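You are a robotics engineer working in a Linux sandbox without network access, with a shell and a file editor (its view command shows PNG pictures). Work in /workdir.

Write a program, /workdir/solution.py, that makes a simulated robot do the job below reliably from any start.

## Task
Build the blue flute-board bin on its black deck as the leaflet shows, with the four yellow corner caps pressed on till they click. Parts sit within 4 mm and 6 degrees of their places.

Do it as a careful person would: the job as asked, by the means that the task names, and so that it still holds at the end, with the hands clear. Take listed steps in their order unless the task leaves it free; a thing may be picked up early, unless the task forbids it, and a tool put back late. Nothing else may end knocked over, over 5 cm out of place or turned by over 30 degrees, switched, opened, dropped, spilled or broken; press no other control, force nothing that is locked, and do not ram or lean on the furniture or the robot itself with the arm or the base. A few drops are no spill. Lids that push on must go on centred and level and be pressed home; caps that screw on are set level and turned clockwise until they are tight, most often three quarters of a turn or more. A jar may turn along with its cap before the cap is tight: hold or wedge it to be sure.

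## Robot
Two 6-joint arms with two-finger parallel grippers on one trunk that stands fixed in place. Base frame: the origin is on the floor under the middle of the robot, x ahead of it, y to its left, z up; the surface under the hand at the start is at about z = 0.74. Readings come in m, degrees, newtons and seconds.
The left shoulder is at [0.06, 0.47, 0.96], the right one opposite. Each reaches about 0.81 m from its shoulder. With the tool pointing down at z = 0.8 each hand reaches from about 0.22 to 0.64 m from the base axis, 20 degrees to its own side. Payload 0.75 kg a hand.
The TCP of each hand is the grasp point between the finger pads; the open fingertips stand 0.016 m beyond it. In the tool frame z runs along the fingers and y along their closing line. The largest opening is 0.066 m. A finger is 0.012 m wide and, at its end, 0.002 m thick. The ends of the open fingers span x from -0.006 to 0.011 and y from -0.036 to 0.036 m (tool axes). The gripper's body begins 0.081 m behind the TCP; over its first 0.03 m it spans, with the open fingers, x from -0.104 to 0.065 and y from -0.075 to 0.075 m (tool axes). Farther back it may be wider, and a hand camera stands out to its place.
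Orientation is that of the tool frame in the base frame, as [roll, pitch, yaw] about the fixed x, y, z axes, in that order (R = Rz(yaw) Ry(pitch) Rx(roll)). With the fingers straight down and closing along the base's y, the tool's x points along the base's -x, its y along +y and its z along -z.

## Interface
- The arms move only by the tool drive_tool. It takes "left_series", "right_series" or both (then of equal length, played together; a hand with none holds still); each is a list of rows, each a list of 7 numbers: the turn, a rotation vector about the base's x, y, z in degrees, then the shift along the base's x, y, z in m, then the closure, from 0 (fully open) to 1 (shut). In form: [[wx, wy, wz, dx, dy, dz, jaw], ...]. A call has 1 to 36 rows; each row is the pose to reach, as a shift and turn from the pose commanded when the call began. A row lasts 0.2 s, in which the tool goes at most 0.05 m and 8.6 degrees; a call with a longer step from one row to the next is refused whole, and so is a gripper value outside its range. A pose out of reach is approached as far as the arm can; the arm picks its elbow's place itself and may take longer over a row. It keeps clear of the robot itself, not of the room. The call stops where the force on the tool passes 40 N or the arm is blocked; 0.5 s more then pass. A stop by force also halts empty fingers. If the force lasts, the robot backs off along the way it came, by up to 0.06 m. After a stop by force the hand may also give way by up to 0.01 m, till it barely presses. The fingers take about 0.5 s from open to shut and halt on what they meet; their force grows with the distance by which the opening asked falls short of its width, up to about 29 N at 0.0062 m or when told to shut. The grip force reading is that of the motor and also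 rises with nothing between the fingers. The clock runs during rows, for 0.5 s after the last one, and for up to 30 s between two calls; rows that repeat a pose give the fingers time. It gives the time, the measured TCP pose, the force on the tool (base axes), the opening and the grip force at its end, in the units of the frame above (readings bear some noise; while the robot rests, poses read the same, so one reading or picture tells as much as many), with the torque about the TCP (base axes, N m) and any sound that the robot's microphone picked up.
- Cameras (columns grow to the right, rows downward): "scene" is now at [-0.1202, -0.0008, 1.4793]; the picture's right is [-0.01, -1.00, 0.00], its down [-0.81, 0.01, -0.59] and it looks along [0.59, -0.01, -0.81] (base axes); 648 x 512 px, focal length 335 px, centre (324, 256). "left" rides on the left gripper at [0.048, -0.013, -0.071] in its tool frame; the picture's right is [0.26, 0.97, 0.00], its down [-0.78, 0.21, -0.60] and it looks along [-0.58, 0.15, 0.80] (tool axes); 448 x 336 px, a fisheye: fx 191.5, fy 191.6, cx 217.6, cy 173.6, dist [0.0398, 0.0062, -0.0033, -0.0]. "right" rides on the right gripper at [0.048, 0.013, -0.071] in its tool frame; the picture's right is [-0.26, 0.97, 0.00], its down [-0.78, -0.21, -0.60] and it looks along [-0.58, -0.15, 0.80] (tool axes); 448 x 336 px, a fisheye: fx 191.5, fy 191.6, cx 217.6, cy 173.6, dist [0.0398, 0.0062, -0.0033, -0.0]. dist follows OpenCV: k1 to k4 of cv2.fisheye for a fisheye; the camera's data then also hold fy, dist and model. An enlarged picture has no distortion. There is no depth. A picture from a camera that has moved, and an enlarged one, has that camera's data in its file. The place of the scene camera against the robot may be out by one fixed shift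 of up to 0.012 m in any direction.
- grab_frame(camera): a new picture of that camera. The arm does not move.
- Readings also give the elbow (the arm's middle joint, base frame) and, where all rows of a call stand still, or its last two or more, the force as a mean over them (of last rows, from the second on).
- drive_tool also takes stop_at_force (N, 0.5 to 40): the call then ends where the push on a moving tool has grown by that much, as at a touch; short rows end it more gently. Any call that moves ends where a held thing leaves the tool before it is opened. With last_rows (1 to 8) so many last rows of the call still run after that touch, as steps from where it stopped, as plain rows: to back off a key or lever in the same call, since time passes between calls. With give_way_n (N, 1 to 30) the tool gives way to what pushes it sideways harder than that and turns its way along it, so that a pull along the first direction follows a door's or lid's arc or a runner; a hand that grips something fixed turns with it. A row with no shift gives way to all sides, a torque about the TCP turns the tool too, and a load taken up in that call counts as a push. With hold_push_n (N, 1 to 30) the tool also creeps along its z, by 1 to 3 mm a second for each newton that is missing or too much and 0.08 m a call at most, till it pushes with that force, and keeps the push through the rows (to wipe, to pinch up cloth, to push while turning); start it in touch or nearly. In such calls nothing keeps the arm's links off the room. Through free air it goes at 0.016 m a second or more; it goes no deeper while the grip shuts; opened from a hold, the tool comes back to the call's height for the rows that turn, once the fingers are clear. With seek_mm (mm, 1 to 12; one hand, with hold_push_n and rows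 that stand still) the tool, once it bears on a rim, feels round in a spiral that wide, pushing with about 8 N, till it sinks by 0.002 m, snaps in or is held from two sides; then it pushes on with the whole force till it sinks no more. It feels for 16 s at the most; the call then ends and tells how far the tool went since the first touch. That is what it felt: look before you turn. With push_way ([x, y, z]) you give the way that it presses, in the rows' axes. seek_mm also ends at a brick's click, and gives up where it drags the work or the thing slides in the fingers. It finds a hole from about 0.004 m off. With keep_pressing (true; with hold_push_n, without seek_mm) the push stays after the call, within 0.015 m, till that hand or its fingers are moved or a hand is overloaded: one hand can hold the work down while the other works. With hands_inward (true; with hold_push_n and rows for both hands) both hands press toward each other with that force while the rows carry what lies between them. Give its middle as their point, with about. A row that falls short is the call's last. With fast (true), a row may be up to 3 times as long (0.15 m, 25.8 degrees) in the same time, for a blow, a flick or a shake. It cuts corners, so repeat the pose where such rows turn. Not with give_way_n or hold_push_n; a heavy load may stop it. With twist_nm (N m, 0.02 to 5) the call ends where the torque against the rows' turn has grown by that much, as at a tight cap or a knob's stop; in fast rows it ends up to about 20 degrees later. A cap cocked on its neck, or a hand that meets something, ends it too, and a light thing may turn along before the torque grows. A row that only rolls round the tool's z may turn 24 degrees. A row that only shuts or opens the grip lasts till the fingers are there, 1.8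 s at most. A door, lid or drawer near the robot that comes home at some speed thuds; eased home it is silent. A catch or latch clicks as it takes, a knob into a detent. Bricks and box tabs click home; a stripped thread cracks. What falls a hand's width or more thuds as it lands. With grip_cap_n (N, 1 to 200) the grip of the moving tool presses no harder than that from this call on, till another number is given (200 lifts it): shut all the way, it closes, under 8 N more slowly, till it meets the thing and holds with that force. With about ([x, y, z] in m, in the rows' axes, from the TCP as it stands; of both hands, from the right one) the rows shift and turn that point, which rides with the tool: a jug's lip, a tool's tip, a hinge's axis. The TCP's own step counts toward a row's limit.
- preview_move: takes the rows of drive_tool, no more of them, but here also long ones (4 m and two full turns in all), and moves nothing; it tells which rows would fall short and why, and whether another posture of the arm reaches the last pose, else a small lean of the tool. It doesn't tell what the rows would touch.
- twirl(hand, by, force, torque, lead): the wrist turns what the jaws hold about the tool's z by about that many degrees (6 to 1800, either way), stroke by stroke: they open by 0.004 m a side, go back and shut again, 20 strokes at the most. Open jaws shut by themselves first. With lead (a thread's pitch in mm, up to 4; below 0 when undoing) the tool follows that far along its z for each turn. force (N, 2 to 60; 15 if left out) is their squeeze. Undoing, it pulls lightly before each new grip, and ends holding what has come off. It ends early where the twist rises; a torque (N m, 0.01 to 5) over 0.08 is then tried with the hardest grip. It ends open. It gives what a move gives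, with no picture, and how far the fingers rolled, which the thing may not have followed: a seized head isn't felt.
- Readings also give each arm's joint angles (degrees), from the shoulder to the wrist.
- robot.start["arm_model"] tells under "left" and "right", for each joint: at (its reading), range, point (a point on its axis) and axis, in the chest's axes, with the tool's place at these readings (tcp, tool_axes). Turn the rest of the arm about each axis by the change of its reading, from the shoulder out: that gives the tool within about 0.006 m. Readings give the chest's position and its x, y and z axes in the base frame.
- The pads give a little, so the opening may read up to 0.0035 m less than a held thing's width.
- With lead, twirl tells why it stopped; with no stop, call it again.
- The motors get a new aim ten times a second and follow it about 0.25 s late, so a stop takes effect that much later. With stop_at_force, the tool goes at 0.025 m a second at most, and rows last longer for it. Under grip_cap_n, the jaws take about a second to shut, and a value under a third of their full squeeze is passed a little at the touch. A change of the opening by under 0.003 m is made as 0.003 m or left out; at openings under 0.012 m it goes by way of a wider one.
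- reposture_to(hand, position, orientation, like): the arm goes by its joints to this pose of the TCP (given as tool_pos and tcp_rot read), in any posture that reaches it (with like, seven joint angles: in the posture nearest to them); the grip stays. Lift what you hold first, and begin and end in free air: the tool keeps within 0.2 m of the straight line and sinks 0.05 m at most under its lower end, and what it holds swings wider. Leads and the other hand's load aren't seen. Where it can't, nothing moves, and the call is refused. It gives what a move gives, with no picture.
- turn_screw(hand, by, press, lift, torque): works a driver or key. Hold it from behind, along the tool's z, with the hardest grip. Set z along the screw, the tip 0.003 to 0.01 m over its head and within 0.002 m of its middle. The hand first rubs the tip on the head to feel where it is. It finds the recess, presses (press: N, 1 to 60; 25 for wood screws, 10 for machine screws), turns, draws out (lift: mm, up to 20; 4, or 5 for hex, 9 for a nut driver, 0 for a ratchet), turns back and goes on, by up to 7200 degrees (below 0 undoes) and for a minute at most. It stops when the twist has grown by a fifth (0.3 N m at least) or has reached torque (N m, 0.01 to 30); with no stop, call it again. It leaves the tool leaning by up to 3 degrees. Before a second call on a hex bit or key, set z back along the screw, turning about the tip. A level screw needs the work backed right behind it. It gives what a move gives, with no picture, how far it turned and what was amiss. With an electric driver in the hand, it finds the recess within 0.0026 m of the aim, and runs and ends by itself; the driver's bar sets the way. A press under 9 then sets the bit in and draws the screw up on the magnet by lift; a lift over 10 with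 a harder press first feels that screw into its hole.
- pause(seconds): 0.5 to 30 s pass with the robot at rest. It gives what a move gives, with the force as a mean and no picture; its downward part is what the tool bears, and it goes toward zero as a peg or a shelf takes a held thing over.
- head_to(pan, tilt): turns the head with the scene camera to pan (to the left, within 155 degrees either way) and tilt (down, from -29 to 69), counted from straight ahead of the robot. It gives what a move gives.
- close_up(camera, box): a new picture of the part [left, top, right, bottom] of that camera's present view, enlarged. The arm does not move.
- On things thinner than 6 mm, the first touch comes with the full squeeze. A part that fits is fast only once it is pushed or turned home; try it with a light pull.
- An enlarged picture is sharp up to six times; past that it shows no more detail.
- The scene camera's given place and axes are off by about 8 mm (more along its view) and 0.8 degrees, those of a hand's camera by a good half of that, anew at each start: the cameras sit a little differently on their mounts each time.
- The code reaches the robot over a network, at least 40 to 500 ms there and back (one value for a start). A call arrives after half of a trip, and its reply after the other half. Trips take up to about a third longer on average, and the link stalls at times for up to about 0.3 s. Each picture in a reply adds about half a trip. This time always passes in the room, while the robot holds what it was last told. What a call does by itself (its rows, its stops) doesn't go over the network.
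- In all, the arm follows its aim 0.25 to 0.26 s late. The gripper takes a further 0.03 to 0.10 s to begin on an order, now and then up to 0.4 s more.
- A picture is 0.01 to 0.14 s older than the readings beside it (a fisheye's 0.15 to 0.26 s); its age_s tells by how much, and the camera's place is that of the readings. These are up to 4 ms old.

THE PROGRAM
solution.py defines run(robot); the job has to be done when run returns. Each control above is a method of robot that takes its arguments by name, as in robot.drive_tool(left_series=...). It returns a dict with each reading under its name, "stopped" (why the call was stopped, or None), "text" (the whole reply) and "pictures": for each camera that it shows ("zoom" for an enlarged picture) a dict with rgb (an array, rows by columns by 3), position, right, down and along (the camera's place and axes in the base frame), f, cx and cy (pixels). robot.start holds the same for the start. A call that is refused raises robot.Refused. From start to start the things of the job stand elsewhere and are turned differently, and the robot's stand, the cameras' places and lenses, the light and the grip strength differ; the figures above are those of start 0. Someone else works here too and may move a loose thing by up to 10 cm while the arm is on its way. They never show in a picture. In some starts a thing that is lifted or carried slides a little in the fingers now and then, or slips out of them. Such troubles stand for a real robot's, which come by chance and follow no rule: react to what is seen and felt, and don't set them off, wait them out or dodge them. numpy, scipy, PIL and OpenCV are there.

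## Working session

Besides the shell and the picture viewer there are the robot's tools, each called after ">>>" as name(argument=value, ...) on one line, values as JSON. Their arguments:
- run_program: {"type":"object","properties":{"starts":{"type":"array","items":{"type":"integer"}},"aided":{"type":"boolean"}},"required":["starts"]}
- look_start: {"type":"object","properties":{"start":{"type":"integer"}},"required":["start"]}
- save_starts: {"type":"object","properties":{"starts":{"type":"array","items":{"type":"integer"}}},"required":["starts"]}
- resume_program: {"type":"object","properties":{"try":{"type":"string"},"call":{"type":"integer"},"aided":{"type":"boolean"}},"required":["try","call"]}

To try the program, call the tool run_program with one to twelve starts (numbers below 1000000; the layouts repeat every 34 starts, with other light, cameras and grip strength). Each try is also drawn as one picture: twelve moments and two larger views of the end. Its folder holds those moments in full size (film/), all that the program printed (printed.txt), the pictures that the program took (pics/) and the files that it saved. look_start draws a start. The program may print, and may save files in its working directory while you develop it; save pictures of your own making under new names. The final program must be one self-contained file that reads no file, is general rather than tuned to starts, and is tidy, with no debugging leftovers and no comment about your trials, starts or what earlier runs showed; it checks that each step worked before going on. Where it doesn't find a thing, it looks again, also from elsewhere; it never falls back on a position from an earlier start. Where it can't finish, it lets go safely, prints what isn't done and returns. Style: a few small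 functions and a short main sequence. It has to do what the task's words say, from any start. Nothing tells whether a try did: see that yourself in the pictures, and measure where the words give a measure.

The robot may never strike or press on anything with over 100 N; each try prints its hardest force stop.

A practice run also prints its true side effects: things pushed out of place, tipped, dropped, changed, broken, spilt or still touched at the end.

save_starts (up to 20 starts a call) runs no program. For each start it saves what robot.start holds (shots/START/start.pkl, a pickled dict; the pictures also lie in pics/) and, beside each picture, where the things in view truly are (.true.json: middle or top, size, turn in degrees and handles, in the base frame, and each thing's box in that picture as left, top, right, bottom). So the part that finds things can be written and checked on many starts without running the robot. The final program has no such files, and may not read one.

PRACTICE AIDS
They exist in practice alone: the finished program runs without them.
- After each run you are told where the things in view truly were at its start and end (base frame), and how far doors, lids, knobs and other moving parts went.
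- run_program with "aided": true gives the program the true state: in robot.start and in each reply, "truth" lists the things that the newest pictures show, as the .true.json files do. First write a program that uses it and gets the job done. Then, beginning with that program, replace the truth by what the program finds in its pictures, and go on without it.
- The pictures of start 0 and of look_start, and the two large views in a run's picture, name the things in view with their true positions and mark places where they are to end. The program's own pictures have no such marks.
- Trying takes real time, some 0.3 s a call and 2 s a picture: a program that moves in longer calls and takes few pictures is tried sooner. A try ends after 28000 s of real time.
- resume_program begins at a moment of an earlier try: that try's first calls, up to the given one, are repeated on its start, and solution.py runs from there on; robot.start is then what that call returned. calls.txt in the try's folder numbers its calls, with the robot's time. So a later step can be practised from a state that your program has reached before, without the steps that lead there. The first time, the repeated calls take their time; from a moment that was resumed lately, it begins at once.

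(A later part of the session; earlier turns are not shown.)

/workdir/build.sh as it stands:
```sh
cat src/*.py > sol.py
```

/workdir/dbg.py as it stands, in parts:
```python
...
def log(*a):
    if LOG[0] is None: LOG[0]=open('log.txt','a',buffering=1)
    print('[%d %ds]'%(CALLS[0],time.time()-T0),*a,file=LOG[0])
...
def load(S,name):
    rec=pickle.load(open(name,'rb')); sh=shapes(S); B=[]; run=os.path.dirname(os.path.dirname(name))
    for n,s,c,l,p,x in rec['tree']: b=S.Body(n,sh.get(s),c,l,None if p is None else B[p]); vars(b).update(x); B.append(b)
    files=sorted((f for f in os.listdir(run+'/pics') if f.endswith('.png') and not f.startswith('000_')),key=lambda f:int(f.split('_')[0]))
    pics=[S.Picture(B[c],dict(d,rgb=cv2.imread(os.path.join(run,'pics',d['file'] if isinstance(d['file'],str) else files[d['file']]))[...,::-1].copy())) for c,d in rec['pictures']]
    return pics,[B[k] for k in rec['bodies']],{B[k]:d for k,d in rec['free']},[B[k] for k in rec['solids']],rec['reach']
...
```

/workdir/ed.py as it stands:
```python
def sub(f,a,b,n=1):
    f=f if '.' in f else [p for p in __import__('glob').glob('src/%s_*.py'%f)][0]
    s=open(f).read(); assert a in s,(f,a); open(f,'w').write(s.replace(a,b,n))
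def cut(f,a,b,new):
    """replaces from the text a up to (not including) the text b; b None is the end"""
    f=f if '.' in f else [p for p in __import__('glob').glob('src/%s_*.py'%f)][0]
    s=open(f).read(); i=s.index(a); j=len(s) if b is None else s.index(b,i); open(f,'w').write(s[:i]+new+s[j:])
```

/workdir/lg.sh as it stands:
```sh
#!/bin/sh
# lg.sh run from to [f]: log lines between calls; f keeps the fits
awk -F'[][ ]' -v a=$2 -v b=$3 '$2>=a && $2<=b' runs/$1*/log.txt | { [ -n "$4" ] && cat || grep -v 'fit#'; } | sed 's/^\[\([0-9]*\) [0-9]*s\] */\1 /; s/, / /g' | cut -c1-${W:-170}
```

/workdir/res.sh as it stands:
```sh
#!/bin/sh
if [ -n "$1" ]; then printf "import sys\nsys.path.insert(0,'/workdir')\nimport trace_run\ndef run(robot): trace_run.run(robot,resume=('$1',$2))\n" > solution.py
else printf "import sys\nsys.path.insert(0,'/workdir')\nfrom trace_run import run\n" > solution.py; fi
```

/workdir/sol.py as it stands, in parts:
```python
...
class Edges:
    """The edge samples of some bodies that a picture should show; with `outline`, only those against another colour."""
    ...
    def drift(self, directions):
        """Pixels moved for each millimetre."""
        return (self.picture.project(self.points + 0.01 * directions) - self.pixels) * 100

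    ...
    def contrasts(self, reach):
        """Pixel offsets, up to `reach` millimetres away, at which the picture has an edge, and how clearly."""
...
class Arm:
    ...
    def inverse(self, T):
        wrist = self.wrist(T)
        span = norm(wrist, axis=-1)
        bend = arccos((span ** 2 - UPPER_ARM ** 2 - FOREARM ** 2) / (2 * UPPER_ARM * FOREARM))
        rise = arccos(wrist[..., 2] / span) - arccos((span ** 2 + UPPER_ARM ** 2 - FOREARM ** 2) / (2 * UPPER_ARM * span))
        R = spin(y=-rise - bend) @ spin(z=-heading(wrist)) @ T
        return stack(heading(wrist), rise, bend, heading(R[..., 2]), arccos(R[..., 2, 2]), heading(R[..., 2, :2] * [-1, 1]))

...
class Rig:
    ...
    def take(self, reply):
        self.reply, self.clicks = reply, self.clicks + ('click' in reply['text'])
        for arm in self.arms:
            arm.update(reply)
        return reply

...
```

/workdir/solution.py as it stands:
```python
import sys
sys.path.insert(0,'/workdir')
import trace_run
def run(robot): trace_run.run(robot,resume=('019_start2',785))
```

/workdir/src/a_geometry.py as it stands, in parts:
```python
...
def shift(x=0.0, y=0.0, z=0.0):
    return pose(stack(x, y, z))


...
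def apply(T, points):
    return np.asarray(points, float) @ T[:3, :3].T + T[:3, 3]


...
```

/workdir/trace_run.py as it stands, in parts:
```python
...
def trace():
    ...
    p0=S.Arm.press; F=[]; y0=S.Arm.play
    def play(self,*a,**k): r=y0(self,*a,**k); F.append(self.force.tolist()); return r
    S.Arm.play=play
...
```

View /workdir/v/m.png

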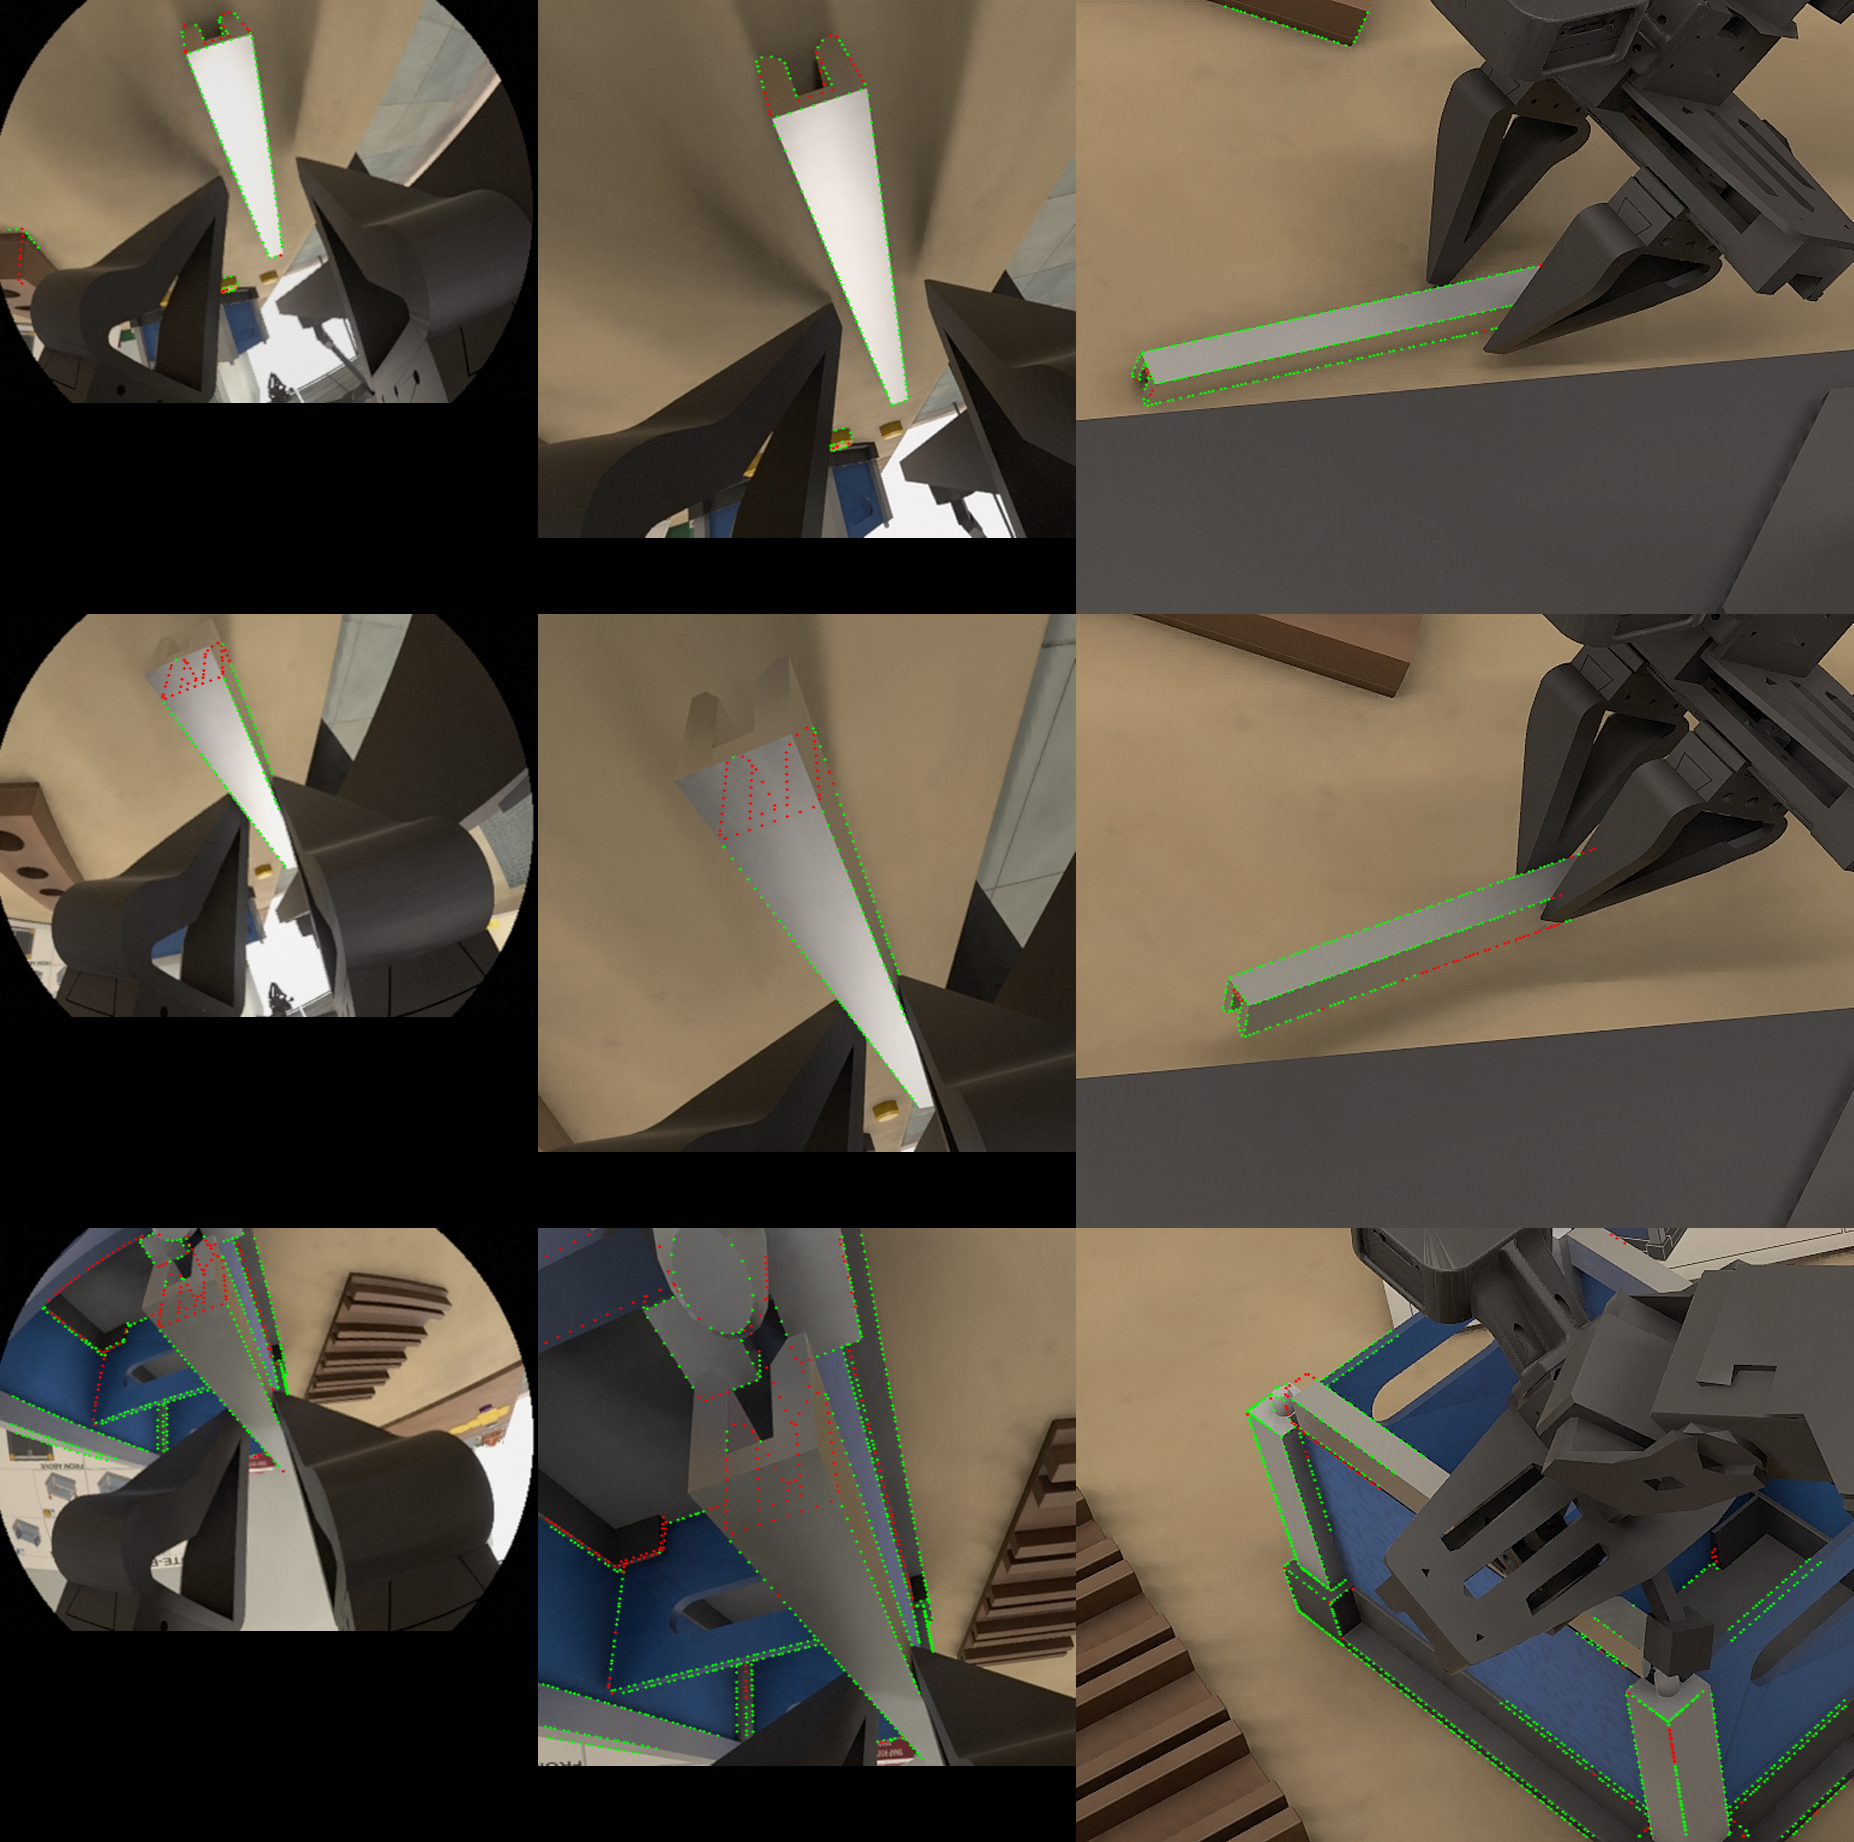

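```bash
cd /workdir && cat > t9.py <<'EOF'
import sys,glob,numpy as np,cv2,time,sol as S,dbg
run=glob.glob('runs/'+sys.argv[1]+'*')[0]
for n in sys.argv[2:]:
    pics,bodies,free,solids,reach=dbg.load(S,'%s/ov/%03d.pkl'%(run,int(n)))
    S.fit(pics,bodies,free,solids,reach)
    part=[b for b in bodies if b.parent is not None and b.parent.name=='grip'][0]; L=part.local
    for dx in np.arange(-8,3.1,0.5):
        part.local=L@S.shift(dx); out=[]
        for p in pics:
            e=S.Edges(p,[part],solids)
            f,s=e.contrasts(0); out.append(int((s/(1+(f/1.)**2)**2).max(1).sum().round()))
        print(dx,out,end=' ')
    part.local=L; print()
    for p in pics[:2]:
        e=S.Edges(p,[part],solids); f,s=e.contrasts(9); q=S.apply(S.inv(part.T),e.points); sl=(e.drift(part.T[:3,0])*e.normals).sum(1)
        for k in np.flatnonzero(abs(sl)>1.5)[::2]: print(q[k].round(1),'scale %.1f slope %.1f'%(e.scale[k],sl[k]),(f[k]/sl[k]).round(1),s[k].round(2))
EOF
python t9.py 022_start2 6
```

```text
-8.0 [69, 90, 117] -7.5 [68, 91, 117] -7.0 [68, 90, 120] -6.5 [71, 93, 121] -6.0 [77, 96, 120] -5.5 [71, 91, 121] -5.0 [68, 90, 120] -4.5 [67, 90, 121] -4.0 [66, 89, 124] -3.5 [66, 88, 124] -3.0 [67, 87, 125] -2.5 [66, 87, 126] -2.0 [64, 86, 128] -1.5 [65, 84, 127] -1.0 [65, 84, 132] -0.5 [65, 83, 131] 0.0 [66, 85, 141] 0.5 [62, 80, 132] 1.0 [61, 80, 129] 1.5 [61, 80, 129] 2.0 [57, 79, 129] 2.5 [58, 79, 129] 3.0 [59, 79, 129] 
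[-89.    2.3  14. ] scale 4.5 slope -4.0 [-5.7 -2.6  1.7  4. ] [1.   0.3  0.16 0.11]
[-89.   -0.7  14. ] scale 4.4 slope -3.9 [-5.7 -6.9 -0.1 -3.3] [1.   0.5  0.21 0.16]
[-89.  -6.  15.] scale 4.4 slope -3.0 [-1.5  4.3  7.   8.4] [0.41 0.3  0.32 0.37]
[-89.    5.3  16. ] scale 4.7 slope -4.2 [-6.6 -3.4 -4.5 -1.5] [1.   0.4  0.36 0.16]
[-89.    2.3  16. ] scale 4.7 slope -4.1 [-6.6 -3.5  0.6  2.9] [1.   0.36 0.16 0.08]
[-89.   -0.7  16. ] scale 4.6 slope -4.0 [-6.6 -7.8 -1.1  1. ] [1.   0.5  0.23 0.  ]
[-89.   -3.7  16. ] scale 4.5 slope -3.9 [-6.7 -1.1  3.4 -2.4] [1.   0.09 0.14 0.04]
[-89.    2.3  12.8] scale 4.5 slope -2.1 [ 7.7 12.8 -4.4 -8.4] [0.51 0.5  0.18 0.18]
[-89.    2.3   8.2] scale 4.2 slope -1.9 [  5.6  12.3 -12.4   0.7] [0.54 0.5  0.74 0.16]
[-89.    2.3   3.8] scale 4.0 slope -1.8 [ 3.6 -4.9 13.5 -7.7] [0.5  0.94 0.5  0.51]
[-89.    2.8   2.2] scale 3.8 slope -3.3 [-1.   2.7  3.6  1.3] [1.   0.31 0.28 0.34]
[-89.   -2.3  11.2] scale 4.3 slope 2.6 [ -2.6  -5.1   2.4 -12.2] [0.23 0.25 0.13 0.41]
[-89.   -2.3   3.7] scale 3.8 slope 2.3 [ 12.6  -3.5 -12.1   0.8] [1.   0.58 0.44 0.09]
[-89.   -5.2  -0. ] scale 3.5 slope -3.3 [ 0.  -1.5 -6.4 -4. ] [1.   0.5  0.43 0.05]
[-89.   -6.    3.8] scale 3.7 slope -2.5 [-2.1 -3.5  0.1 -7.3] [0.99 0.93 0.12 0.15]
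[-89.   -6.    9.8] scale 4.1 slope -2.8 [-6.8  1.4 -0.2  3. ] [0.95 0.24 0.19 0.27]
[-89.   -6.   14.2] scale 4.4 slope -3.0 [-1.9  0.4  3.4  6.6] [0.51 0.27 0.3  0.33]
[-89.    2.3  14. ] scale 9.7 slope -8.6 [-6.2 -0.2  1.7 -1.6] [1.   0.41 0.14 0.1 ]
[-89.   -0.7  14. ] scale 9.6 slope -8.5 [-6.2 -7.8 -4.1 -0. ] [1.   0.5  0.29 0.05]
[-89.  -6.  15.] scale 8.5 slope -5.8 [-0.8  1.9  4.5  7.5] [1.   0.64 0.42 0.56]
[-89.    5.3  16. ] scale 9.9 slope -8.7 [-7.3 -1.2 -3.   3.4] [1.   0.22 0.24 0.25]
[-89.    2.3  16. ] scale 9.8 slope -8.6 [-7.3 -1.2  1.6 -3.6] [1.   0.37 0.13 0.07]
[-89.   -0.7  16. ] scale 9.6 slope -8.5 [-7.3 -8.9 -0.2 -2.4] [1.   0.5  0.09 0.02]
[-89.   -3.7  16. ] scale 9.5 slope -8.3 [-7.3  0.1  1.8 -2.4] [1.   0.2  0.26 0.18]
[-89.    2.3  12.8] scale 7.8 slope -3.6 [ 6.9 11.9 -7.  -3.3] [0.52 0.5  0.31 0.19]
[-89.    2.3   9.8] scale 7.6 slope -3.5 [ 5.7 12.8 -6.  -1.2] [0.53 0.5  0.24 0.  ]
[-89.    2.3   6.8] scale 7.3 slope -3.3 [  4.5  12.2  -8.4 -18.4] [0.52 0.5  0.27 0.82]
[-89.    2.3   3.8] scale 7.1 slope -3.2 [ 3.2  9.2 12.5 -9.9] [0.52 0.5  0.5  0.88]
[-89.    2.8   2.2] scale 8.6 slope -7.5 [-1.1  1.  -4.9  7.1] [1.   0.83 0.5  0.5 ]
[-89.    6.    0.8] scale 6.8 slope 2.1 [  0.3   5.8  -8.6 -23.6] [0.5  0.5  0.26 0.24]
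[-89.    6.    3.7] scale 7.0 slope 2.2 [ -7.3   1.5   5.7 -17.9] [1.   0.5  0.5  0.57]
[-89.    6.    6.8] scale 7.2 slope 2.3 [ -5.6   2.7   7.1 -22.9] [1.   0.5  0.5  0.23]
[-89.    6.    9.8] scale 7.5 slope 2.3 [ -3.8   6.5 -18.9 -12.2] [1.   0.5  0.48 0.  ]
[-89.    6.   12.8] scale 7.7 slope 2.4 [ -2.    7.7 -21.3 -16.3] [1.   0.5  0.36 0.1 ]
[-89.   -2.3  12.8] scale 8.1 slope 4.8 [12.9 -9.5 -1.5 -4.7] [1.   0.51 0.47 0.54]
[-89.   -2.3   9.8] scale 7.8 slope 4.7 [ 12.    1.1  -2.8 -12.2] [1.   0.39 0.32 0.5 ]
[-89.   -2.3   6.8] scale 7.6 slope 4.5 [ 11.    2.1  -4.5 -10.5] [1.   0.26 0.35 0.73]
[-89.   -2.3   3.7] scale 7.4 slope 4.4 [10.1 -6.9  0.2 -2.1] [1.   0.53 0.27 0.26]
[-89.   -2.8   2.2] scale 7.5 slope -4.5 [-2.3 14.4  1.5 10. ] [1.   0.5  0.08 0.39]
[-89.   -6.    0.8] scale 7.4 slope -5.0 [-1.2  2.2  4.3 -8. ] [0.96 0.36 0.33 0.24]
[-89.   -6.    3.8] scale 7.6 slope -5.2 [-4.9  0.3 -8.   6.1] [0.98 0.27 0.25 0.33]
[-89.   -6.    6.8] scale 7.8 slope -5.3 [-7.4 -2.2  0.1  1.7] [1.   0.47 0.24 0.3 ]
[-89.   -6.    9.8] scale 8.1 slope -5.5 [-5.   2.8 -1.   8.7] [1.   0.37 0.25 0.32]
[-89.   -6.   12.8] scale 8.3 slope -5.7 [-2.6  0.9  3.1  4.7] [1.   0.46 0.26 0.25]
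```

>>> resume_program(try="019_start2", call=785)

```text
start 2: the program ran to its end; ended at 914 s after 228 calls; force stops 0; side effects: fb cap0 is still touched; fb post2 is still touched; fb edge0 is still touched; picture: runs/023_start2/film.png
truly, at the start (base frame, m): bin deck middle [0.449, 0.019, 0.754], turned 85.0 degrees; grooved corner post middle [0.48, -0.224, 0.806], turned -119.0 degrees; grooved corner post middle [0.454, -0.272, 0.806], turned -29.0 degrees; grooved corner post middle [0.427, -0.32, 0.806], turned -119.0 degrees; grooved corner post middle [0.4, -0.368, 0.806], turned -29.0 degrees; long bin wall middle [0.485, 0.31, 0.791], turned -58.0 degrees; edge channel middle [0.621, -0.188, 0.748], turned -91.0 degrees; long bin wall middle [0.527, 0.337, 0.791], turned -58.0 degrees; edge channel middle [0.241, -0.347, 0.748], turned 97.0 degrees; short bin wall middle [0.358, 0.23, 0.793], turned -58.0 degrees; short bin wall middle [0.401, 0.256, 0.793], turned -58.0 degrees; short bin wall middle [0.443, 0.283, 0.793], turned -58.0 degrees; corner cap middle [0.548, -0.147, 0.748], turned -173.0 degrees; corner cap middle [0.225, -0.071, 0.748], turned -163.0 degrees; corner cap middle [0.289, -0.131, 0.748], turned 161.0 degrees; corner cap middle [0.37, -0.141, 0.748], turned -24.0 degrees
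truly, at the end (base frame, m): bin deck middle [0.452, 0.052, 0.754], turned -152.0 degrees; grooved corner post middle [0.331, 0.068, 0.807], turned -62.0 degrees; grooved corner post middle [0.508, 0.161, 0.806], turned -152.0 degrees; grooved corner post middle [0.395, -0.058, 0.807], turned 28.0 degrees; grooved corner post middle [0.574, 0.036, 0.807], turned 118.0 degrees; long bin wall middle [0.42, 0.114, 0.811], turned 27.0 degrees; edge channel middle [0.486, -0.011, 0.85], turned -152.0 degrees; long bin wall middle [0.486, -0.011, 0.812], turned 28.0 degrees; edge channel middle [0.419, 0.114, 0.85], turned 28.0 degrees; short bin wall middle [0.452, 0.052, 0.791], turned -62.0 degrees; short bin wall middle [0.541, 0.098, 0.813], turned -62.0 degrees; short bin wall middle [0.363, 0.005, 0.813], turned -63.0 degrees; corner cap middle [0.395, -0.06, 0.867], turned -123.0 degrees; corner cap middle [0.225, -0.071, 0.748], turned -163.0 degrees; corner cap middle [0.289, -0.131, 0.748], turned 161.0 degrees; corner cap middle [0.37, -0.141, 0.748], turned -24.0 degrees
Not finished: ['the deck is not where it was', 'the channel does not go home', 'the cap does not go home']
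```

```bash
cd /workdir && W=200 ./lg.sh 023_start2 785 1300 | head -120
```

```text
785 SURVEY
788 TAKE right channel (251,-348,98) lean 30 head 98 tilt -12 cost 7.0
812 INSERT channel (0,-70,180) joints [72 58 48 -27 57 65]
819 TROUBLE the deck is not where it was
821 SURVEY
824 DRAG left short wall (395,82,-59) lean 10 head -59 tilt 0 cost 0.0 (481,134,-149) -> (462,50,-153) 6
847 press 5 sank 0.6 F [-1.5 3.6 9.7] opening 2.8
852 SURVEY
855 INSERT channel (0,-70,180) joints [66 61 45 -27 54 57]
861 offset [-18.6 -6.0 53.0 -1.6 -2.0 -2.2] grip [-0.8 -1.3 2.9] lean [0.0 0.1] Fz 3.8
866 offset [-0.6 0.1 17.3 -0.4 0.3 -0.3] grip [-0.8 -1.2 2.9] lean [0.1 0.0] Fz 4.1
870 offset [-0.9 -0.1 7.7 -0.1 0.1 0.0] grip [-0.8 -1.2 2.9] lean [0.1 0.0] Fz -2.8
872 press 10 sank 4.4 F [-0.9 -1.4 9.7] opening 11.2
875 offset [-1.5 -0.7 2.5 -0.6 0.1 -0.1] grip [-0.6 -1.2 1.8] lean [-0.2 -1.0] Fz -4.7
877 press 18 sank -5.6 F [-4.2 -7.9 14.0] opening 11.2
880 offset [-1.2 -0.7 9.4 -0.5 -0.7 -0.3] grip [-0.6 -1.4 1.3] lean [-0.0 -0.5] Fz -2.8
882 press 26 sank -0.2 F [11.3 25.4 23.7] opening 11.2
885 offset [-0.7 -0.5 9.9 -0.6 -0.9 -0.2] grip [-0.7 -1.5 0.9] lean [0.1 0.0] Fz -2.0
887 press 32 sank 2.6 F [2.6 7.3 25.4] opening 11.2
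890 offset [-1.4 -0.8 7.0 -1.4 -0.3 -0.3] grip [-0.7 -1.6 0.5] lean [0.0 -0.8] Fz -1.9
890 TROUBLE the channel does not go home
893 SURVEY
896 INSERT channel (0,-70,180) joints [64 65 35 -18 59 47]
902 offset [1.0 0.5 52.0 0.2 0.3 -0.5] grip [-0.7 -1.6 0.6] lean [0.1 -0.4] Fz 0.7
907 offset [1.2 -0.2 24.0 0.4 -0.2 0.3] grip [-0.7 -1.6 0.6] lean [0.3 -0.2] Fz 3.3
912 offset [-0.3 1.2 20.6 0.2 -0.1 0.0] grip [-0.7 -1.6 0.7] lean [0.3 -0.2] Fz 3.3
917 offset [-0.2 0.1 20.7 0.1 0.2 -0.1] grip [-0.6 -1.5 0.7] lean [0.4 -0.2] Fz 4.2
921 offset [-0.8 0.3 9.2 0.0 0.1 0.0] grip [-0.7 -1.6 0.6] lean [0.3 -0.2] Fz 3.8
924 press 10 sank -5.1 F [7.6 17.2 15.5] opening 11.2
927 offset [0.6 -0.7 8.1 -0.7 -0.8 -0.1] grip [-0.6 -1.7 -0.1] lean [0.3 0.0] Fz -2.5
929 press 18 sank 6.3 F [1.1 2.8 16.2] opening 11.2
932 offset [-1.5 -0.6 1.0 -1.8 0.0 -0.2] grip [-0.5 -1.7 -0.3] lean [-0.2 -1.7] Fz -3.4
939 SURVEY
942 TAKE right cap (558,-148,11) lean 10 head 41 tilt 0 cost 0.0
966 INSERT cap (100,70,-150) joints [46 46 62 11 64 -42]
973 offset [-0.6 -4.1 43.1 -0.3 0.2 -0.7] grip [-0.0 -0.6 0.1] lean [0.2 -0.3] Fz 0.7
978 offset [-1.0 0.7 11.8 0.0 0.5 0.1] grip [0.0 -0.6 0.2] lean [0.1 -0.0] Fz 4.7
983 offset [1.5 0.2 13.7 -0.0 -0.4 0.2] grip [0.0 -0.7 0.3] lean [0.1 0.0] Fz 5.1
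988 offset [-0.8 -0.3 12.9 0.2 -0.2 0.3] grip [0.0 -0.6 0.3] lean [0.1 -0.3] Fz 4.8
992 offset [-0.1 0.4 2.9 -0.2 -0.1 0.3] grip [-0.0 -0.5 0.2] lean [-0.2 0.3] Fz 4.5
994 press 10 sank 1.7 F [1.4 0.8 11.4] opening 28.6
997 offset [-0.1 0.3 1.8 -0.2 0.5 -0.4] grip [0.0 -0.7 0.1] lean [-1.0 0.7] Fz 0.2
998 says ['heard: snap']
999 press 18 sank 1.8 F [2.1 1.9 17.2] opening 28.6
1002 offset [0.1 0.1 0.2 -0.0 -1.6 -0.7] grip [0.2 -1.2 -1.8] lean [-2.6 0.5] Fz 1.3
1004 press 26 sank 0.4 F [5.6 5.8 22.4] opening 28.6
1007 offset [0.1 0.1 0.4 -0.1 -1.9 -1.2] grip [0.1 -1.9 -2.3] lean [-3.2 0.6] Fz -3.2
1009 press 32 sank 4.2 F [7.0 7.7 26.9] opening 27.7
1012 offset [0.2 0.0 1.5 0.5 -1.7 -1.5] grip [-1.8 -5.8 -3.2] lean [-3.2 -0.6] Fz -1.8
1012 TROUBLE the cap does not go home
```

```bash
cd /workdir && python - <<'EOF'
from ed import *
sub('c',"self.reply, self.clicks = reply, self.clicks + ('click' in reply['text'])","self.reply, self.clicks = reply, self.clicks + any(sound in reply['text'] for sound in ('click', 'snap'))")
sub('trace_run.py',"def play(self,*a,**k): r=y0(self,*a,**k); F.append(self.force.tolist()); return r",
"""def play(self,c,**k):
        q=self.joints; r=y0(self,c,**k); F.append(self.force.tolist())
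        if os.path.exists('/workdir/v/JOINTS'): log('    J moved',(self.joints-q).round(2),'lead',(self.inverse(self.command)-self.joints).round(2),'learnt',self.learnt[:,1:3].ravel().round(2),'F',self.force)
        return r""")
EOF
sh build.sh; touch v/JOINTS; ./res.sh 023_start2 852
```

```text
(no output)
```

>>> resume_program(try="023_start2", call=852)

```text
start 2: the program ran to its end; ended at 1051 s after 310 calls; force stops 0; side effects: none; picture: runs/024_start2/film.png
truly, at the start (base frame, m): bin deck middle [0.449, 0.019, 0.754], turned 85.0 degrees; grooved corner post middle [0.48, -0.224, 0.806], turned -119.0 degrees; grooved corner post middle [0.454, -0.272, 0.806], turned -29.0 degrees; grooved corner post middle [0.427, -0.32, 0.806], turned -119.0 degrees; grooved corner post middle [0.4, -0.368, 0.806], turned -29.0 degrees; long bin wall middle [0.485, 0.31, 0.791], turned -58.0 degrees; edge channel middle [0.621, -0.188, 0.748], turned -91.0 degrees; long bin wall middle [0.527, 0.337, 0.791], turned -58.0 degrees; edge channel middle [0.241, -0.347, 0.748], turned 97.0 degrees; short bin wall middle [0.358, 0.23, 0.793], turned -58.0 degrees; short bin wall middle [0.401, 0.256, 0.793], turned -58.0 degrees; short bin wall middle [0.443, 0.283, 0.793], turned -58.0 degrees; corner cap middle [0.548, -0.147, 0.748], turned -173.0 degrees; corner cap middle [0.225, -0.071, 0.748], turned -163.0 degrees; corner cap middle [0.289, -0.131, 0.748], turned 161.0 degrees; corner cap middle [0.37, -0.141, 0.748], turned -24.0 degrees
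truly, at the end (base frame, m): bin deck middle [0.455, 0.057, 0.754], turned -153.0 degrees; grooved corner post middle [0.334, 0.073, 0.806], turned -63.0 degrees; grooved corner post middle [0.512, 0.165, 0.806], turned -153.0 degrees; grooved corner post middle [0.398, -0.051, 0.806], turned 27.0 degrees; grooved corner post middle [0.576, 0.04, 0.806], turned 117.0 degrees; long bin wall middle [0.422, 0.119, 0.811], turned 27.0 degrees; edge channel middle [0.486, -0.006, 0.85], turned -153.0 degrees; long bin wall middle [0.486, -0.006, 0.811], turned 27.0 degrees; edge channel middle [0.422, 0.119, 0.85], turned 27.0 degrees; short bin wall middle [0.454, 0.057, 0.791], turned -63.0 degrees; short bin wall middle [0.543, 0.103, 0.813], turned -63.0 degrees; short bin wall middle [0.366, 0.011, 0.813], turned -63.0 degrees; corner cap middle [0.398, -0.051, 0.866], turned 173.0 degrees; corner cap middle [0.576, 0.04, 0.866], turned -35.0 degrees; corner cap middle [0.512, 0.165, 0.866], turned -129.0 degrees; corner cap middle [0.334, 0.073, 0.866], turned -74.0 degrees
The bin is built.
```

```bash
cd /workdir && W=200 ./lg.sh 024_start2 785 1300 | tr -s ' ' | head -90
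```

```text
852 SURVEY
855 INSERT channel (0,-70,180) joints [66 61 45 -27 54 57]
856 J moved [ 87.26 75.22 -71.54 -22.49 -24.22 83.83] lead [ 0.24 -0.55 -0.85 0.01 0.1 -0.08] learnt [-0. -0.01 0.03 0. ] F [ -9.8 -23.1 -5.7]
857 J moved [ 0.07 0.78 9.15 -1.78 -9.48 4.48] lead [ 0.21 -0.57 0.14 -0.5 -0.38 0.38] learnt [-0. -0.08 -0.1 0. ] F [3.2 5. 3.5]
861 offset [-18.9 -5.9 52.7 -1.5 -2.0 -2.1] grip [-0.8 -1.3 2.9] lean [0.0 0.1] Fz 3.5
862 J moved [-2.07 5.51 -8.18 5.04 1.23 -6.15] lead [-0.01 -0.45 -1.01 -0.1 0.21 0.12] learnt [-0. -0.07 -0.17 0.11] F [-12.2 -22.9 -3.1]
863 J moved [ 0.04 1.19 0.71 -0.37 -1.64 0.78] lead [ 0.28 -1. 1.03 -0.67 -1.01 0.75] learnt [-0. -0.21 -0.12 0.1 ] F [1. 1.4 4.1]
866 offset [0.2 -0.7 19.9 -0.3 0.3 -0.2] grip [-0.8 -1.1 2.9] lean [0.1 0.0] Fz 4.1
867 J moved [-0. -0.97 -1.37 0.58 1.77 -0.97] lead [ 0.29 -3.36 -0.36 -0.16 -0.22 0.16] learnt [-0. -0.2 -0.42 0.66] F [-1.1 -3.3 -7.3]
868 J moved [ 0.12 0.55 2.07 -0.55 -2.58 1.12] lead [ 0.19 -0.92 0.96 -0.59 -0.9 0.53] learnt [-0.13 0.12 -0.39 0.62] F [2.5 5.1 4.5]
871 offset [-0.5 1.5 21.2 0.1 -0.0 0.0] grip [-0.8 -1.2 2.9] lean [0.1 -0.0] Fz 4.5
872 J moved [-0.01 -0.58 -2.03 0.42 2.54 -0.98] lead [-0.17 -3.31 -0.38 -0.06 -0.19 -0.05] learnt [-0.12 0.11 -0.48 0.82] F [ 0.2 1.3 -6.7]
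873 J moved [-0.19 0.26 3. -0.45 -3.07 1.01] lead [-0.04 -0.53 -0.11 -0.54 -0.25 0.34] learnt [-0.14 0.22 -0.45 0.77] F [2.7 7.1 3.5]
876 offset [-0.5 -1.4 18.9 -0.0 0.1 -0.1] grip [-0.8 -1.2 2.9] lean [0.1 -0.0] Fz 3.5
877 J moved [ 0.06 -0.35 -2.99 0.84 2.95 -1.32] lead [ 0.24 -3.3 -0.18 -0.37 -0.25 0.19] learnt [-0.13 0.21 -0.28 0.26] F [-1.1 -3. -7.9]
878 J moved [ 0.08 0.99 1.33 -0.62 -2.02 1.04] lead [ 0.18 -1.05 1.13 -0.68 -0.96 0.51] learnt [-0.14 0.37 -0.26 0.25] F [2.7 5.7 4.2]
881 offset [0.4 1.5 21.1 0.1 0.2 -0.0] grip [-0.8 -1.2 2.9] lean [0.1 -0.1] Fz 4.2
882 J moved [-0.07 -0.6 -1.74 0.47 2.47 -0.95] lead [ 0.21 -3.74 0.47 -0.48 -0.8 0.26] learnt [-0.14 0.35 -0.5 0.77] F [-1.5 -2.2 -6.5]
883 J moved [ 0.04 0.38 2.2 -0.58 -2.76 0.88] lead [ 0.2 -1.08 1.25 -0.75 -1. 0.71] learnt [-0.4 0.8 -0.48 0.73] F [3. 5.9 4.1]
886 offset [0.2 1.0 21.2 0.0 0.0 0.1] grip [-0.8 -1.2 2.9] lean [0.1 -0.1] Fz 4.1
887 J moved [-0.22 0.11 2.34 -0.37 -2.28 0.8 ] lead [ 0.09 -0.74 0.29 -0.77 -0.51 0.67] learnt [-0.38 0.77 -0.61 0.96] F [3. 6.3 3.9]
890 offset [0.3 -0.6 7.9 -0.2 0.0 0.2] grip [-0.9 -1.3 2.8] lean [0.2 -0.8] Fz 3.9
891 J moved [ 0.05 0.24 0.65 -0.07 0.11 0.02] lead [-0.01 0.06 0.97 0.04 -0.23 0.31] learnt [-0.38 0.77 -0.61 0.96] F [ -7.7 -13.6 6.3]
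892 J moved [-0. -0.03 0.05 -0.05 -0.13 0.12] lead [ 0.05 -2.09 0.34 -0.42 -0.5 0.21] learnt [-0.38 0.77 -0.61 0.96] F [-3.6 -7.4 -2.3]
892 press 10 sank 6.8 F [-7.7 -13.6 6.3] opening 11.2
895 offset [-1.5 -0.5 0.8 -0.8 -0.0 0.0] grip [-0.6 -1.2 2.0] lean [-0.3 -2.3] Fz -2.3
897 J moved [-0.05 -1.87 -4.49 1.11 5.94 -2.36] lead [ 0.06 -3.35 0.13 -0.2 -0.6 0.12] learnt [-0.33 0.68 -0.53 0.84] F [-1.7 -3.3 -6. ]
901 J moved [-0.06 -0.17 -0.49 0.25 0.65 -0.44] lead [ 0.12 -3.32 0.01 -0.36 -0.55 0.32] learnt [-0.26 0.76 -0.53 0.83] F [-0.8 -2.6 -8.4]
902 J moved [-89.64 -75.26 67.59 22.66 31.19 -88.13] lead [-0.63 -0.32 -0.1 0.34 -0.07 -0.58] learnt [-0.02 0.07 -0.05 0.08] F [-5.4 4.4 -7.1]
902 SURVEY
905 TAKE right cap (558,-148,11) lean 10 head 41 tilt 0 cost 0.0
907 J moved [ 56.38 69.72 -60.88 1.79 -18.45 34.88] lead [ 0.28 -0.96 0.61 0.12 -0.63 0.02] learnt [-0. 0.07 -0.02 0.01] F [-19.8 -11.9 -2.7]
908 J moved [ 0.04 0.14 1.1 0.18 -2. -0.38] lead [ 0.32 -3.25 2.24 -0.05 -1.73 -0.27] learnt [-0. 0.77 -0.37 0.01] F [18.1 10.8 1.2]
913 J moved [ 0.27 7.61 6.84 0.71 -12.59 -2.09] lead [ 0.18 -0.95 0.94 0.21 -1.45 -0.16] learnt [-0.09 0.54 -0.26 0.7 ] F [-8.1 -4.9 2.4]
914 J moved [-0.11 -0.03 0.15 0.14 -0.92 0.04] lead [-0.13 -3.47 0.96 0.1 -0.86 0.14] learnt [-0.09 0.53 -0.47 0.87] F [ 9.7 6.3 -4.2]
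915 J moved [ 0.04 -0.39 -0.07 -0.08 0.65 0.14] lead [ 0.2 -3.28 1.12 -0.2 -0.43 0.03] learnt [-0.28 0.53 -0.46 0.96] F [18.9 10.9 -4.9]
916 J moved [ 0.13 0.06 0.38 -0.36 -0.58 -0.15] lead [ 0.08 -0.79 0.77 0.15 -0.69 -0.16] learnt [-0.25 0.52 -0.46 0.99] F [-5.6 -3.9 1.5]
920 J moved [ 0.21 2.63 0.73 -0.48 -3.51 0.64] lead [ 0.14 -1.21 1.64 0.06 -1.38 -0.02] learnt [-0.22 0.48 -0.42 0.82] F [5.5 2.7 2.6]
924 J moved [ 0.09 -0.6 1.02 -0.18 -1.09 0.5 ] lead [ 0.08 -3.3 1.16 0.1 -1.01 -0.31] learnt [-0.22 0.47 -0.69 1. ] F [18.8 11.5 -5.9]
925 J moved [ 0.03 -0.26 0.6 -0.06 -0.05 0.15] lead [-0.24 -3.06 0.56 0.34 -0.09 -0.68] learnt [-0.25 0.47 -0.68 0.99] F [18.1 11.4 -6.2]
927 J moved [-0.12 -4.09 -1.22 -0.2 5.51 0.43] lead [-0.11 -3.28 0.1 -0.07 -0.58 0. ] learnt [-0.1 0.4 -0.59 0.66] F [ 4.4 3.4 -6.8]
930 INSERT cap (100,70,150) joints [51 47 61 -1 64 26]
931 J moved [-0.09 -5.77 -9.88 -0.56 15.38 1.39] lead [-0.02 -3.16 0.22 -0.01 -0.49 0.07] learnt [-0.13 0.45 -0.42 0.47] F [-3.3 -1.3 -5.9]
932 J moved [ 19.52 -12.38 19.72 -5.91 -7.15 33.74] lead [ 0.18 -2.82 0.58 -0.11 -0.52 0.15] learnt [-0.07 0.4 -0.23 0.26] F [12.4 14.4 0.6]
933 J moved [ 0.04 0.02 0.19 -0.1 -0.17 0.08] lead [ 0.17 -2.8 0.61 -0.02 -0.34 0.11] learnt [-0.05 0.4 -0.23 0.48] F [12.3 15.1 0.5]
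937 offset [2.5 -0.2 45.2 0.0 -0.7 0.2] grip [1.7 -0.5 0.0] lean [0.4 0.2] Fz 0.5
938 J moved [ 0.08 0.81 1.44 0.62 -1.89 0.03] lead [ 0.12 -0.51 0.76 0.08 -0.7 0.25] learnt [-0.05 0.38 -0.21 0.56] F [2.8 3.1 5.1]
939 J moved [-0.11 0.55 2.43 -0.03 -3.21 0.12] lead [-0.11 -0.17 0.06 -0.22 -0.08 0.22] learnt [-0.04 0.36 -0.2 0.68] F [2.4 3.1 4.6]
942 offset [0.1 -0.4 12.8 0.1 0.2 0.3] grip [1.7 -0.5 0.2] lean [0.4 0.2] Fz 4.6
943 J moved [ 0.23 0.96 0.73 -0.57 -1.46 0.69] lead [ 0.08 -0.51 0.37 0.05 -0.37 0.07] learnt [-0.04 0.34 0. 0.33] F [-3.8 -7.1 2.5]
946 offset [-0.2 0.1 1.1 -0.2 0.0 0.1] grip [1.6 -0.4 0.2] lean [0.2 0.3] Fz 2.5
947 J moved [ 0.01 0.01 0.04 -0.04 0.08 -0.07] lead [ 0.01 0.71 0.83 0.02 -0.13 -0.02] learnt [-0.04 0.34 0. 0.33] F [-2.6 -3.9 12.5]
948 J moved [-0.04 -0.04 -0.04 0.11 0.26 -0.07] lead [ 0.05 -1.54 0. -0.11 -0.32 -0.01] learnt [-0.04 0.34 0. 0.33] F [1.2 2.4 1.3]
948 press 10 sank -0.1 F [-2.6 -3.9 12.5] opening 28.6
951 offset [-0.2 -0.2 1.0 -0.6 0.2 0.2] grip [1.6 -0.3 0.2] lean [-0.1 -0.4] Fz 1.3
952 says ['heard: snap']
952 J moved [-0. 0.05 0.29 -0.16 -0.16 0.18] lead [ 0.01 1.49 1.06 0.16 0.2 -0.26] learnt [-0.04 0.34 0. 0.33] F [ 4.6 4. 18.8]
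953 J moved [-0.04 -0.06 0.02 0.1 -0.01 -0.08] lead [ 0.05 -1.53 -0.06 -0.1 -0.05 -0. ] learnt [-0.04 0.34 0. 0.33] F [2.1 2.4 0.3]
953 press 18 sank 1.6 F [4.6 4.0 18.8] opening 28.6
956 offset [0.1 0.1 0.2 0.5 -0.5 0.1] grip [1.8 -0.9 -1.3] lean [-0.7 -1.0] Fz 0.3
958 J moved [-0.02 -2.2 -4.16 0.26 6.5 -0.31] lead [ 0.06 -2.85 -0.21 -0.06 -0.32 -0.07] learnt [-0.04 0.3 0. 0.29] F [-1. -2. -6.2]
962 J moved [-75.46 -57.49 40.29 4.7 25.06 -68.53] lead [-0.27 0.18 -0.05 0.22 -0.62 -0.24] learnt [-0.01 0.07 0. 0.05] F [-5.5 4.6 -7.9]
963 J moved [-0.12 0.35 -0.04 0.08 -0.11 -0.02] lead [-0.23 0.02 0.61 0.18 -0.91 -0.25] learnt [-0.01 0.41 0.19 0.05] F [-1.1 0.4 3. ]
963 SURVEY
966 TAKE right cap (380,-142,19) lean 10 head 109 tilt 0 cost 0.0
968 J moved [ 65.14 44.61 -16.7 10.3 -31.13 -29.29] lead [ 0.23 -0.56 -0.07 0.36 -0.29 -0.45] learnt [-0. 0.09 0.04 0.09] F [-9.8 -8.5 -2.4]
969 J moved [ 0.11 0.82 1.35 0.49 -2.76 -0.91] lead [ 0.18 -0.3 0.59 0.3 -0.52 -0.43] learnt [-0. 0.39 -0.15 0.08] F [ 2.8 -0.1 5.4]
974 J moved [ 0.05 10.12 5.29 3.74 -15.07 -5.1 ] lead [ 0.07 -0.16 0.43 0.5 -0.55 -0.62] learnt [-0. 0.28 -0.06 0.3 ] F [2.6 1.4 3.2]
975 J moved [-0.13 0.15 0.01 0.35 -0.02 -0.6 ] lead [-0.13 -0.22 0.53 0.29 -0.62 -0.19] learnt [-0. 0.28 0.03 0.41] F [1.8 3.1 5. ]
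979 J moved [ 0.13 4.1 0.14 0.4 -3.67 0.07] lead [ 0.16 -0.29 0.38 0.44 -1.08 -0.25] learnt [-0. 0.25 0.03 0.47] F [-1.9 -3.2 4.1]
980 J moved [-0. 0.04 -0.04 0.42 -0.55 -0.43] lead [ 0.19 -2.49 0.39 0.08 -0.85 0.07] learnt [-0. 0.25 -0.01 0.44] F [ 5.6 4. -5.4]
984 J moved [ 0.26 -0.12 0.1 -1.09 -0.56 1.37] lead [ 0.19 -2.49 0.43 0.05 -0.8 -0.02] learnt [-0.06 0.25 -0.01 0.44] F [ 5.7 4.8 -5.6]
986 J moved [ 0.01 -5.74 -0.5 -1.84 6.04 2.71] lead [ 0.09 -2.33 -0.58 -0.08 -0.09 -0.01] learnt [-0.08 0.21 -0.01 0.41] F [-1.2 -2. -7.3]
989 INSERT cap (100,-70,120) joints [62 63 32 2 75 9]
990 J moved [ 0.06 -9.81 -6.57 -3. 15.86 5.19] lead [ 0.11 -2.42 -0.21 0.04 -0.33 -0.13] learnt [ 0. 0.11 -0. 0.29] F [-1.1 -2.1 -7.4]
991 J moved [ 21.2 33.25 -60.46 -11.6 21.32 77.35] lead [ 0.19 -1.89 2.07 -0.33 -1.24 0.42] learnt [-0.01 0.16 -0. 0.14] F [-12.3 -23.5 -4.6]
992 J moved [ 0.08 -0.26 0.02 -0.3 0.16 0.49] lead [ 0.15 -4.43 2.67 -0.17 -1.84 0.14] learnt [-0.01 0.99 -0.92 0.14] F [12.5 22.1 1.2]
996 offset [-0.9 4.0 46.5 1.0 -0.3 -3.1] grip [0.9 -1.4 0.5] lean [-0.2 0.0] Fz 1.2
997 J moved [-0.39 -1.49 4.97 1.19 -3.74 -3.61] lead [-0.16 -3.32 0.99 0.1 -0.8 -0.24] learnt [-0.74 0.93 -0.86 0.94] F [13.3 25.8 1.5]
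998 J moved [-0.13 0.41 3.34 -0.26 -3.01 -0.3 ] lead [-0.05 -0.97 0.63 0. -0.52 -0.13] learnt [-0.38 0.86 -0.8 0.93] F [-5.9 -9.2 0.9]
1001 offset [2.3 -0.0 10.7 -0.1 -0.2 0.3] grip [0.9 -1.3 0.6] lean [-0.2 0.1] Fz 0.9
1002 J moved [ 0.1 -0.16 -4.17 0.05 3.37 0.81] lead [ 0.25 -3.42 0.97 -0.02 -0.64 0.05] learnt [-0.35 0.81 -0.66 0.74] F [-2. -6.4 -6.8]
1003 J moved [ 0.2 0.09 3.92 0.12 -3.3 -0.25] lead [ 0.11 -0.98 0.63 -0.15 -0.45 -0.18] learnt [-0.29 0.93 -0.61 0.68] F [3.9 6.7 4.6]
1006 offset [-1.6 0.7 12.9 0.2 0.1 0.1] grip [0.9 -1.4 0.5] lean [-0.2 0.0] Fz 4.6
1007 J moved [-0.12 0.03 -2.91 -0.1 3.18 0.24] lead [-0.13 -0.91 -0.13 -0.12 -0.29 0.05] learnt [-0.28 0.88 -0.59 0.65] F [-11.3 -22. -4.9]
1008 J moved [-0.05 0.43 1.7 -0.09 -2.12 -0.02] lead [-0.07 -1.32 1.62 -0.03 -1.21 -0.35] learnt [-0.26 0.66 -0.55 0.62] F [-3.2 -2.4 3.9]
1011 offset [0.9 0.9 14.4 -0.2 -0.1 -0.2] grip [0.9 -1.4 0.6] lean [-0.2 0.0] Fz 3.9
1012 J moved [-0.09 -0.18 1.99 0.48 -2.22 -0.79] lead [ 0.06 -3.61 2.08 -0.16 -1.64 0.18] learnt [-0.25 0.63 -0.53 0.96] F [11.4 22.1 1.7]
1015 offset [0.0 0.5 5.9 0.4 0.3 0.4] grip [0.9 -1.4 0.5] lean [-0.4 0.8] Fz 1.7
1016 J moved [ 0. 0.01 0.85 -0.1 0.16 0.05] lead [-0. 0.29 0.69 0.08 -0.39 -0.15] learnt [-0.25 0.63 -0.53 0.96] F [ -8.6 -15.5 6.3]
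```

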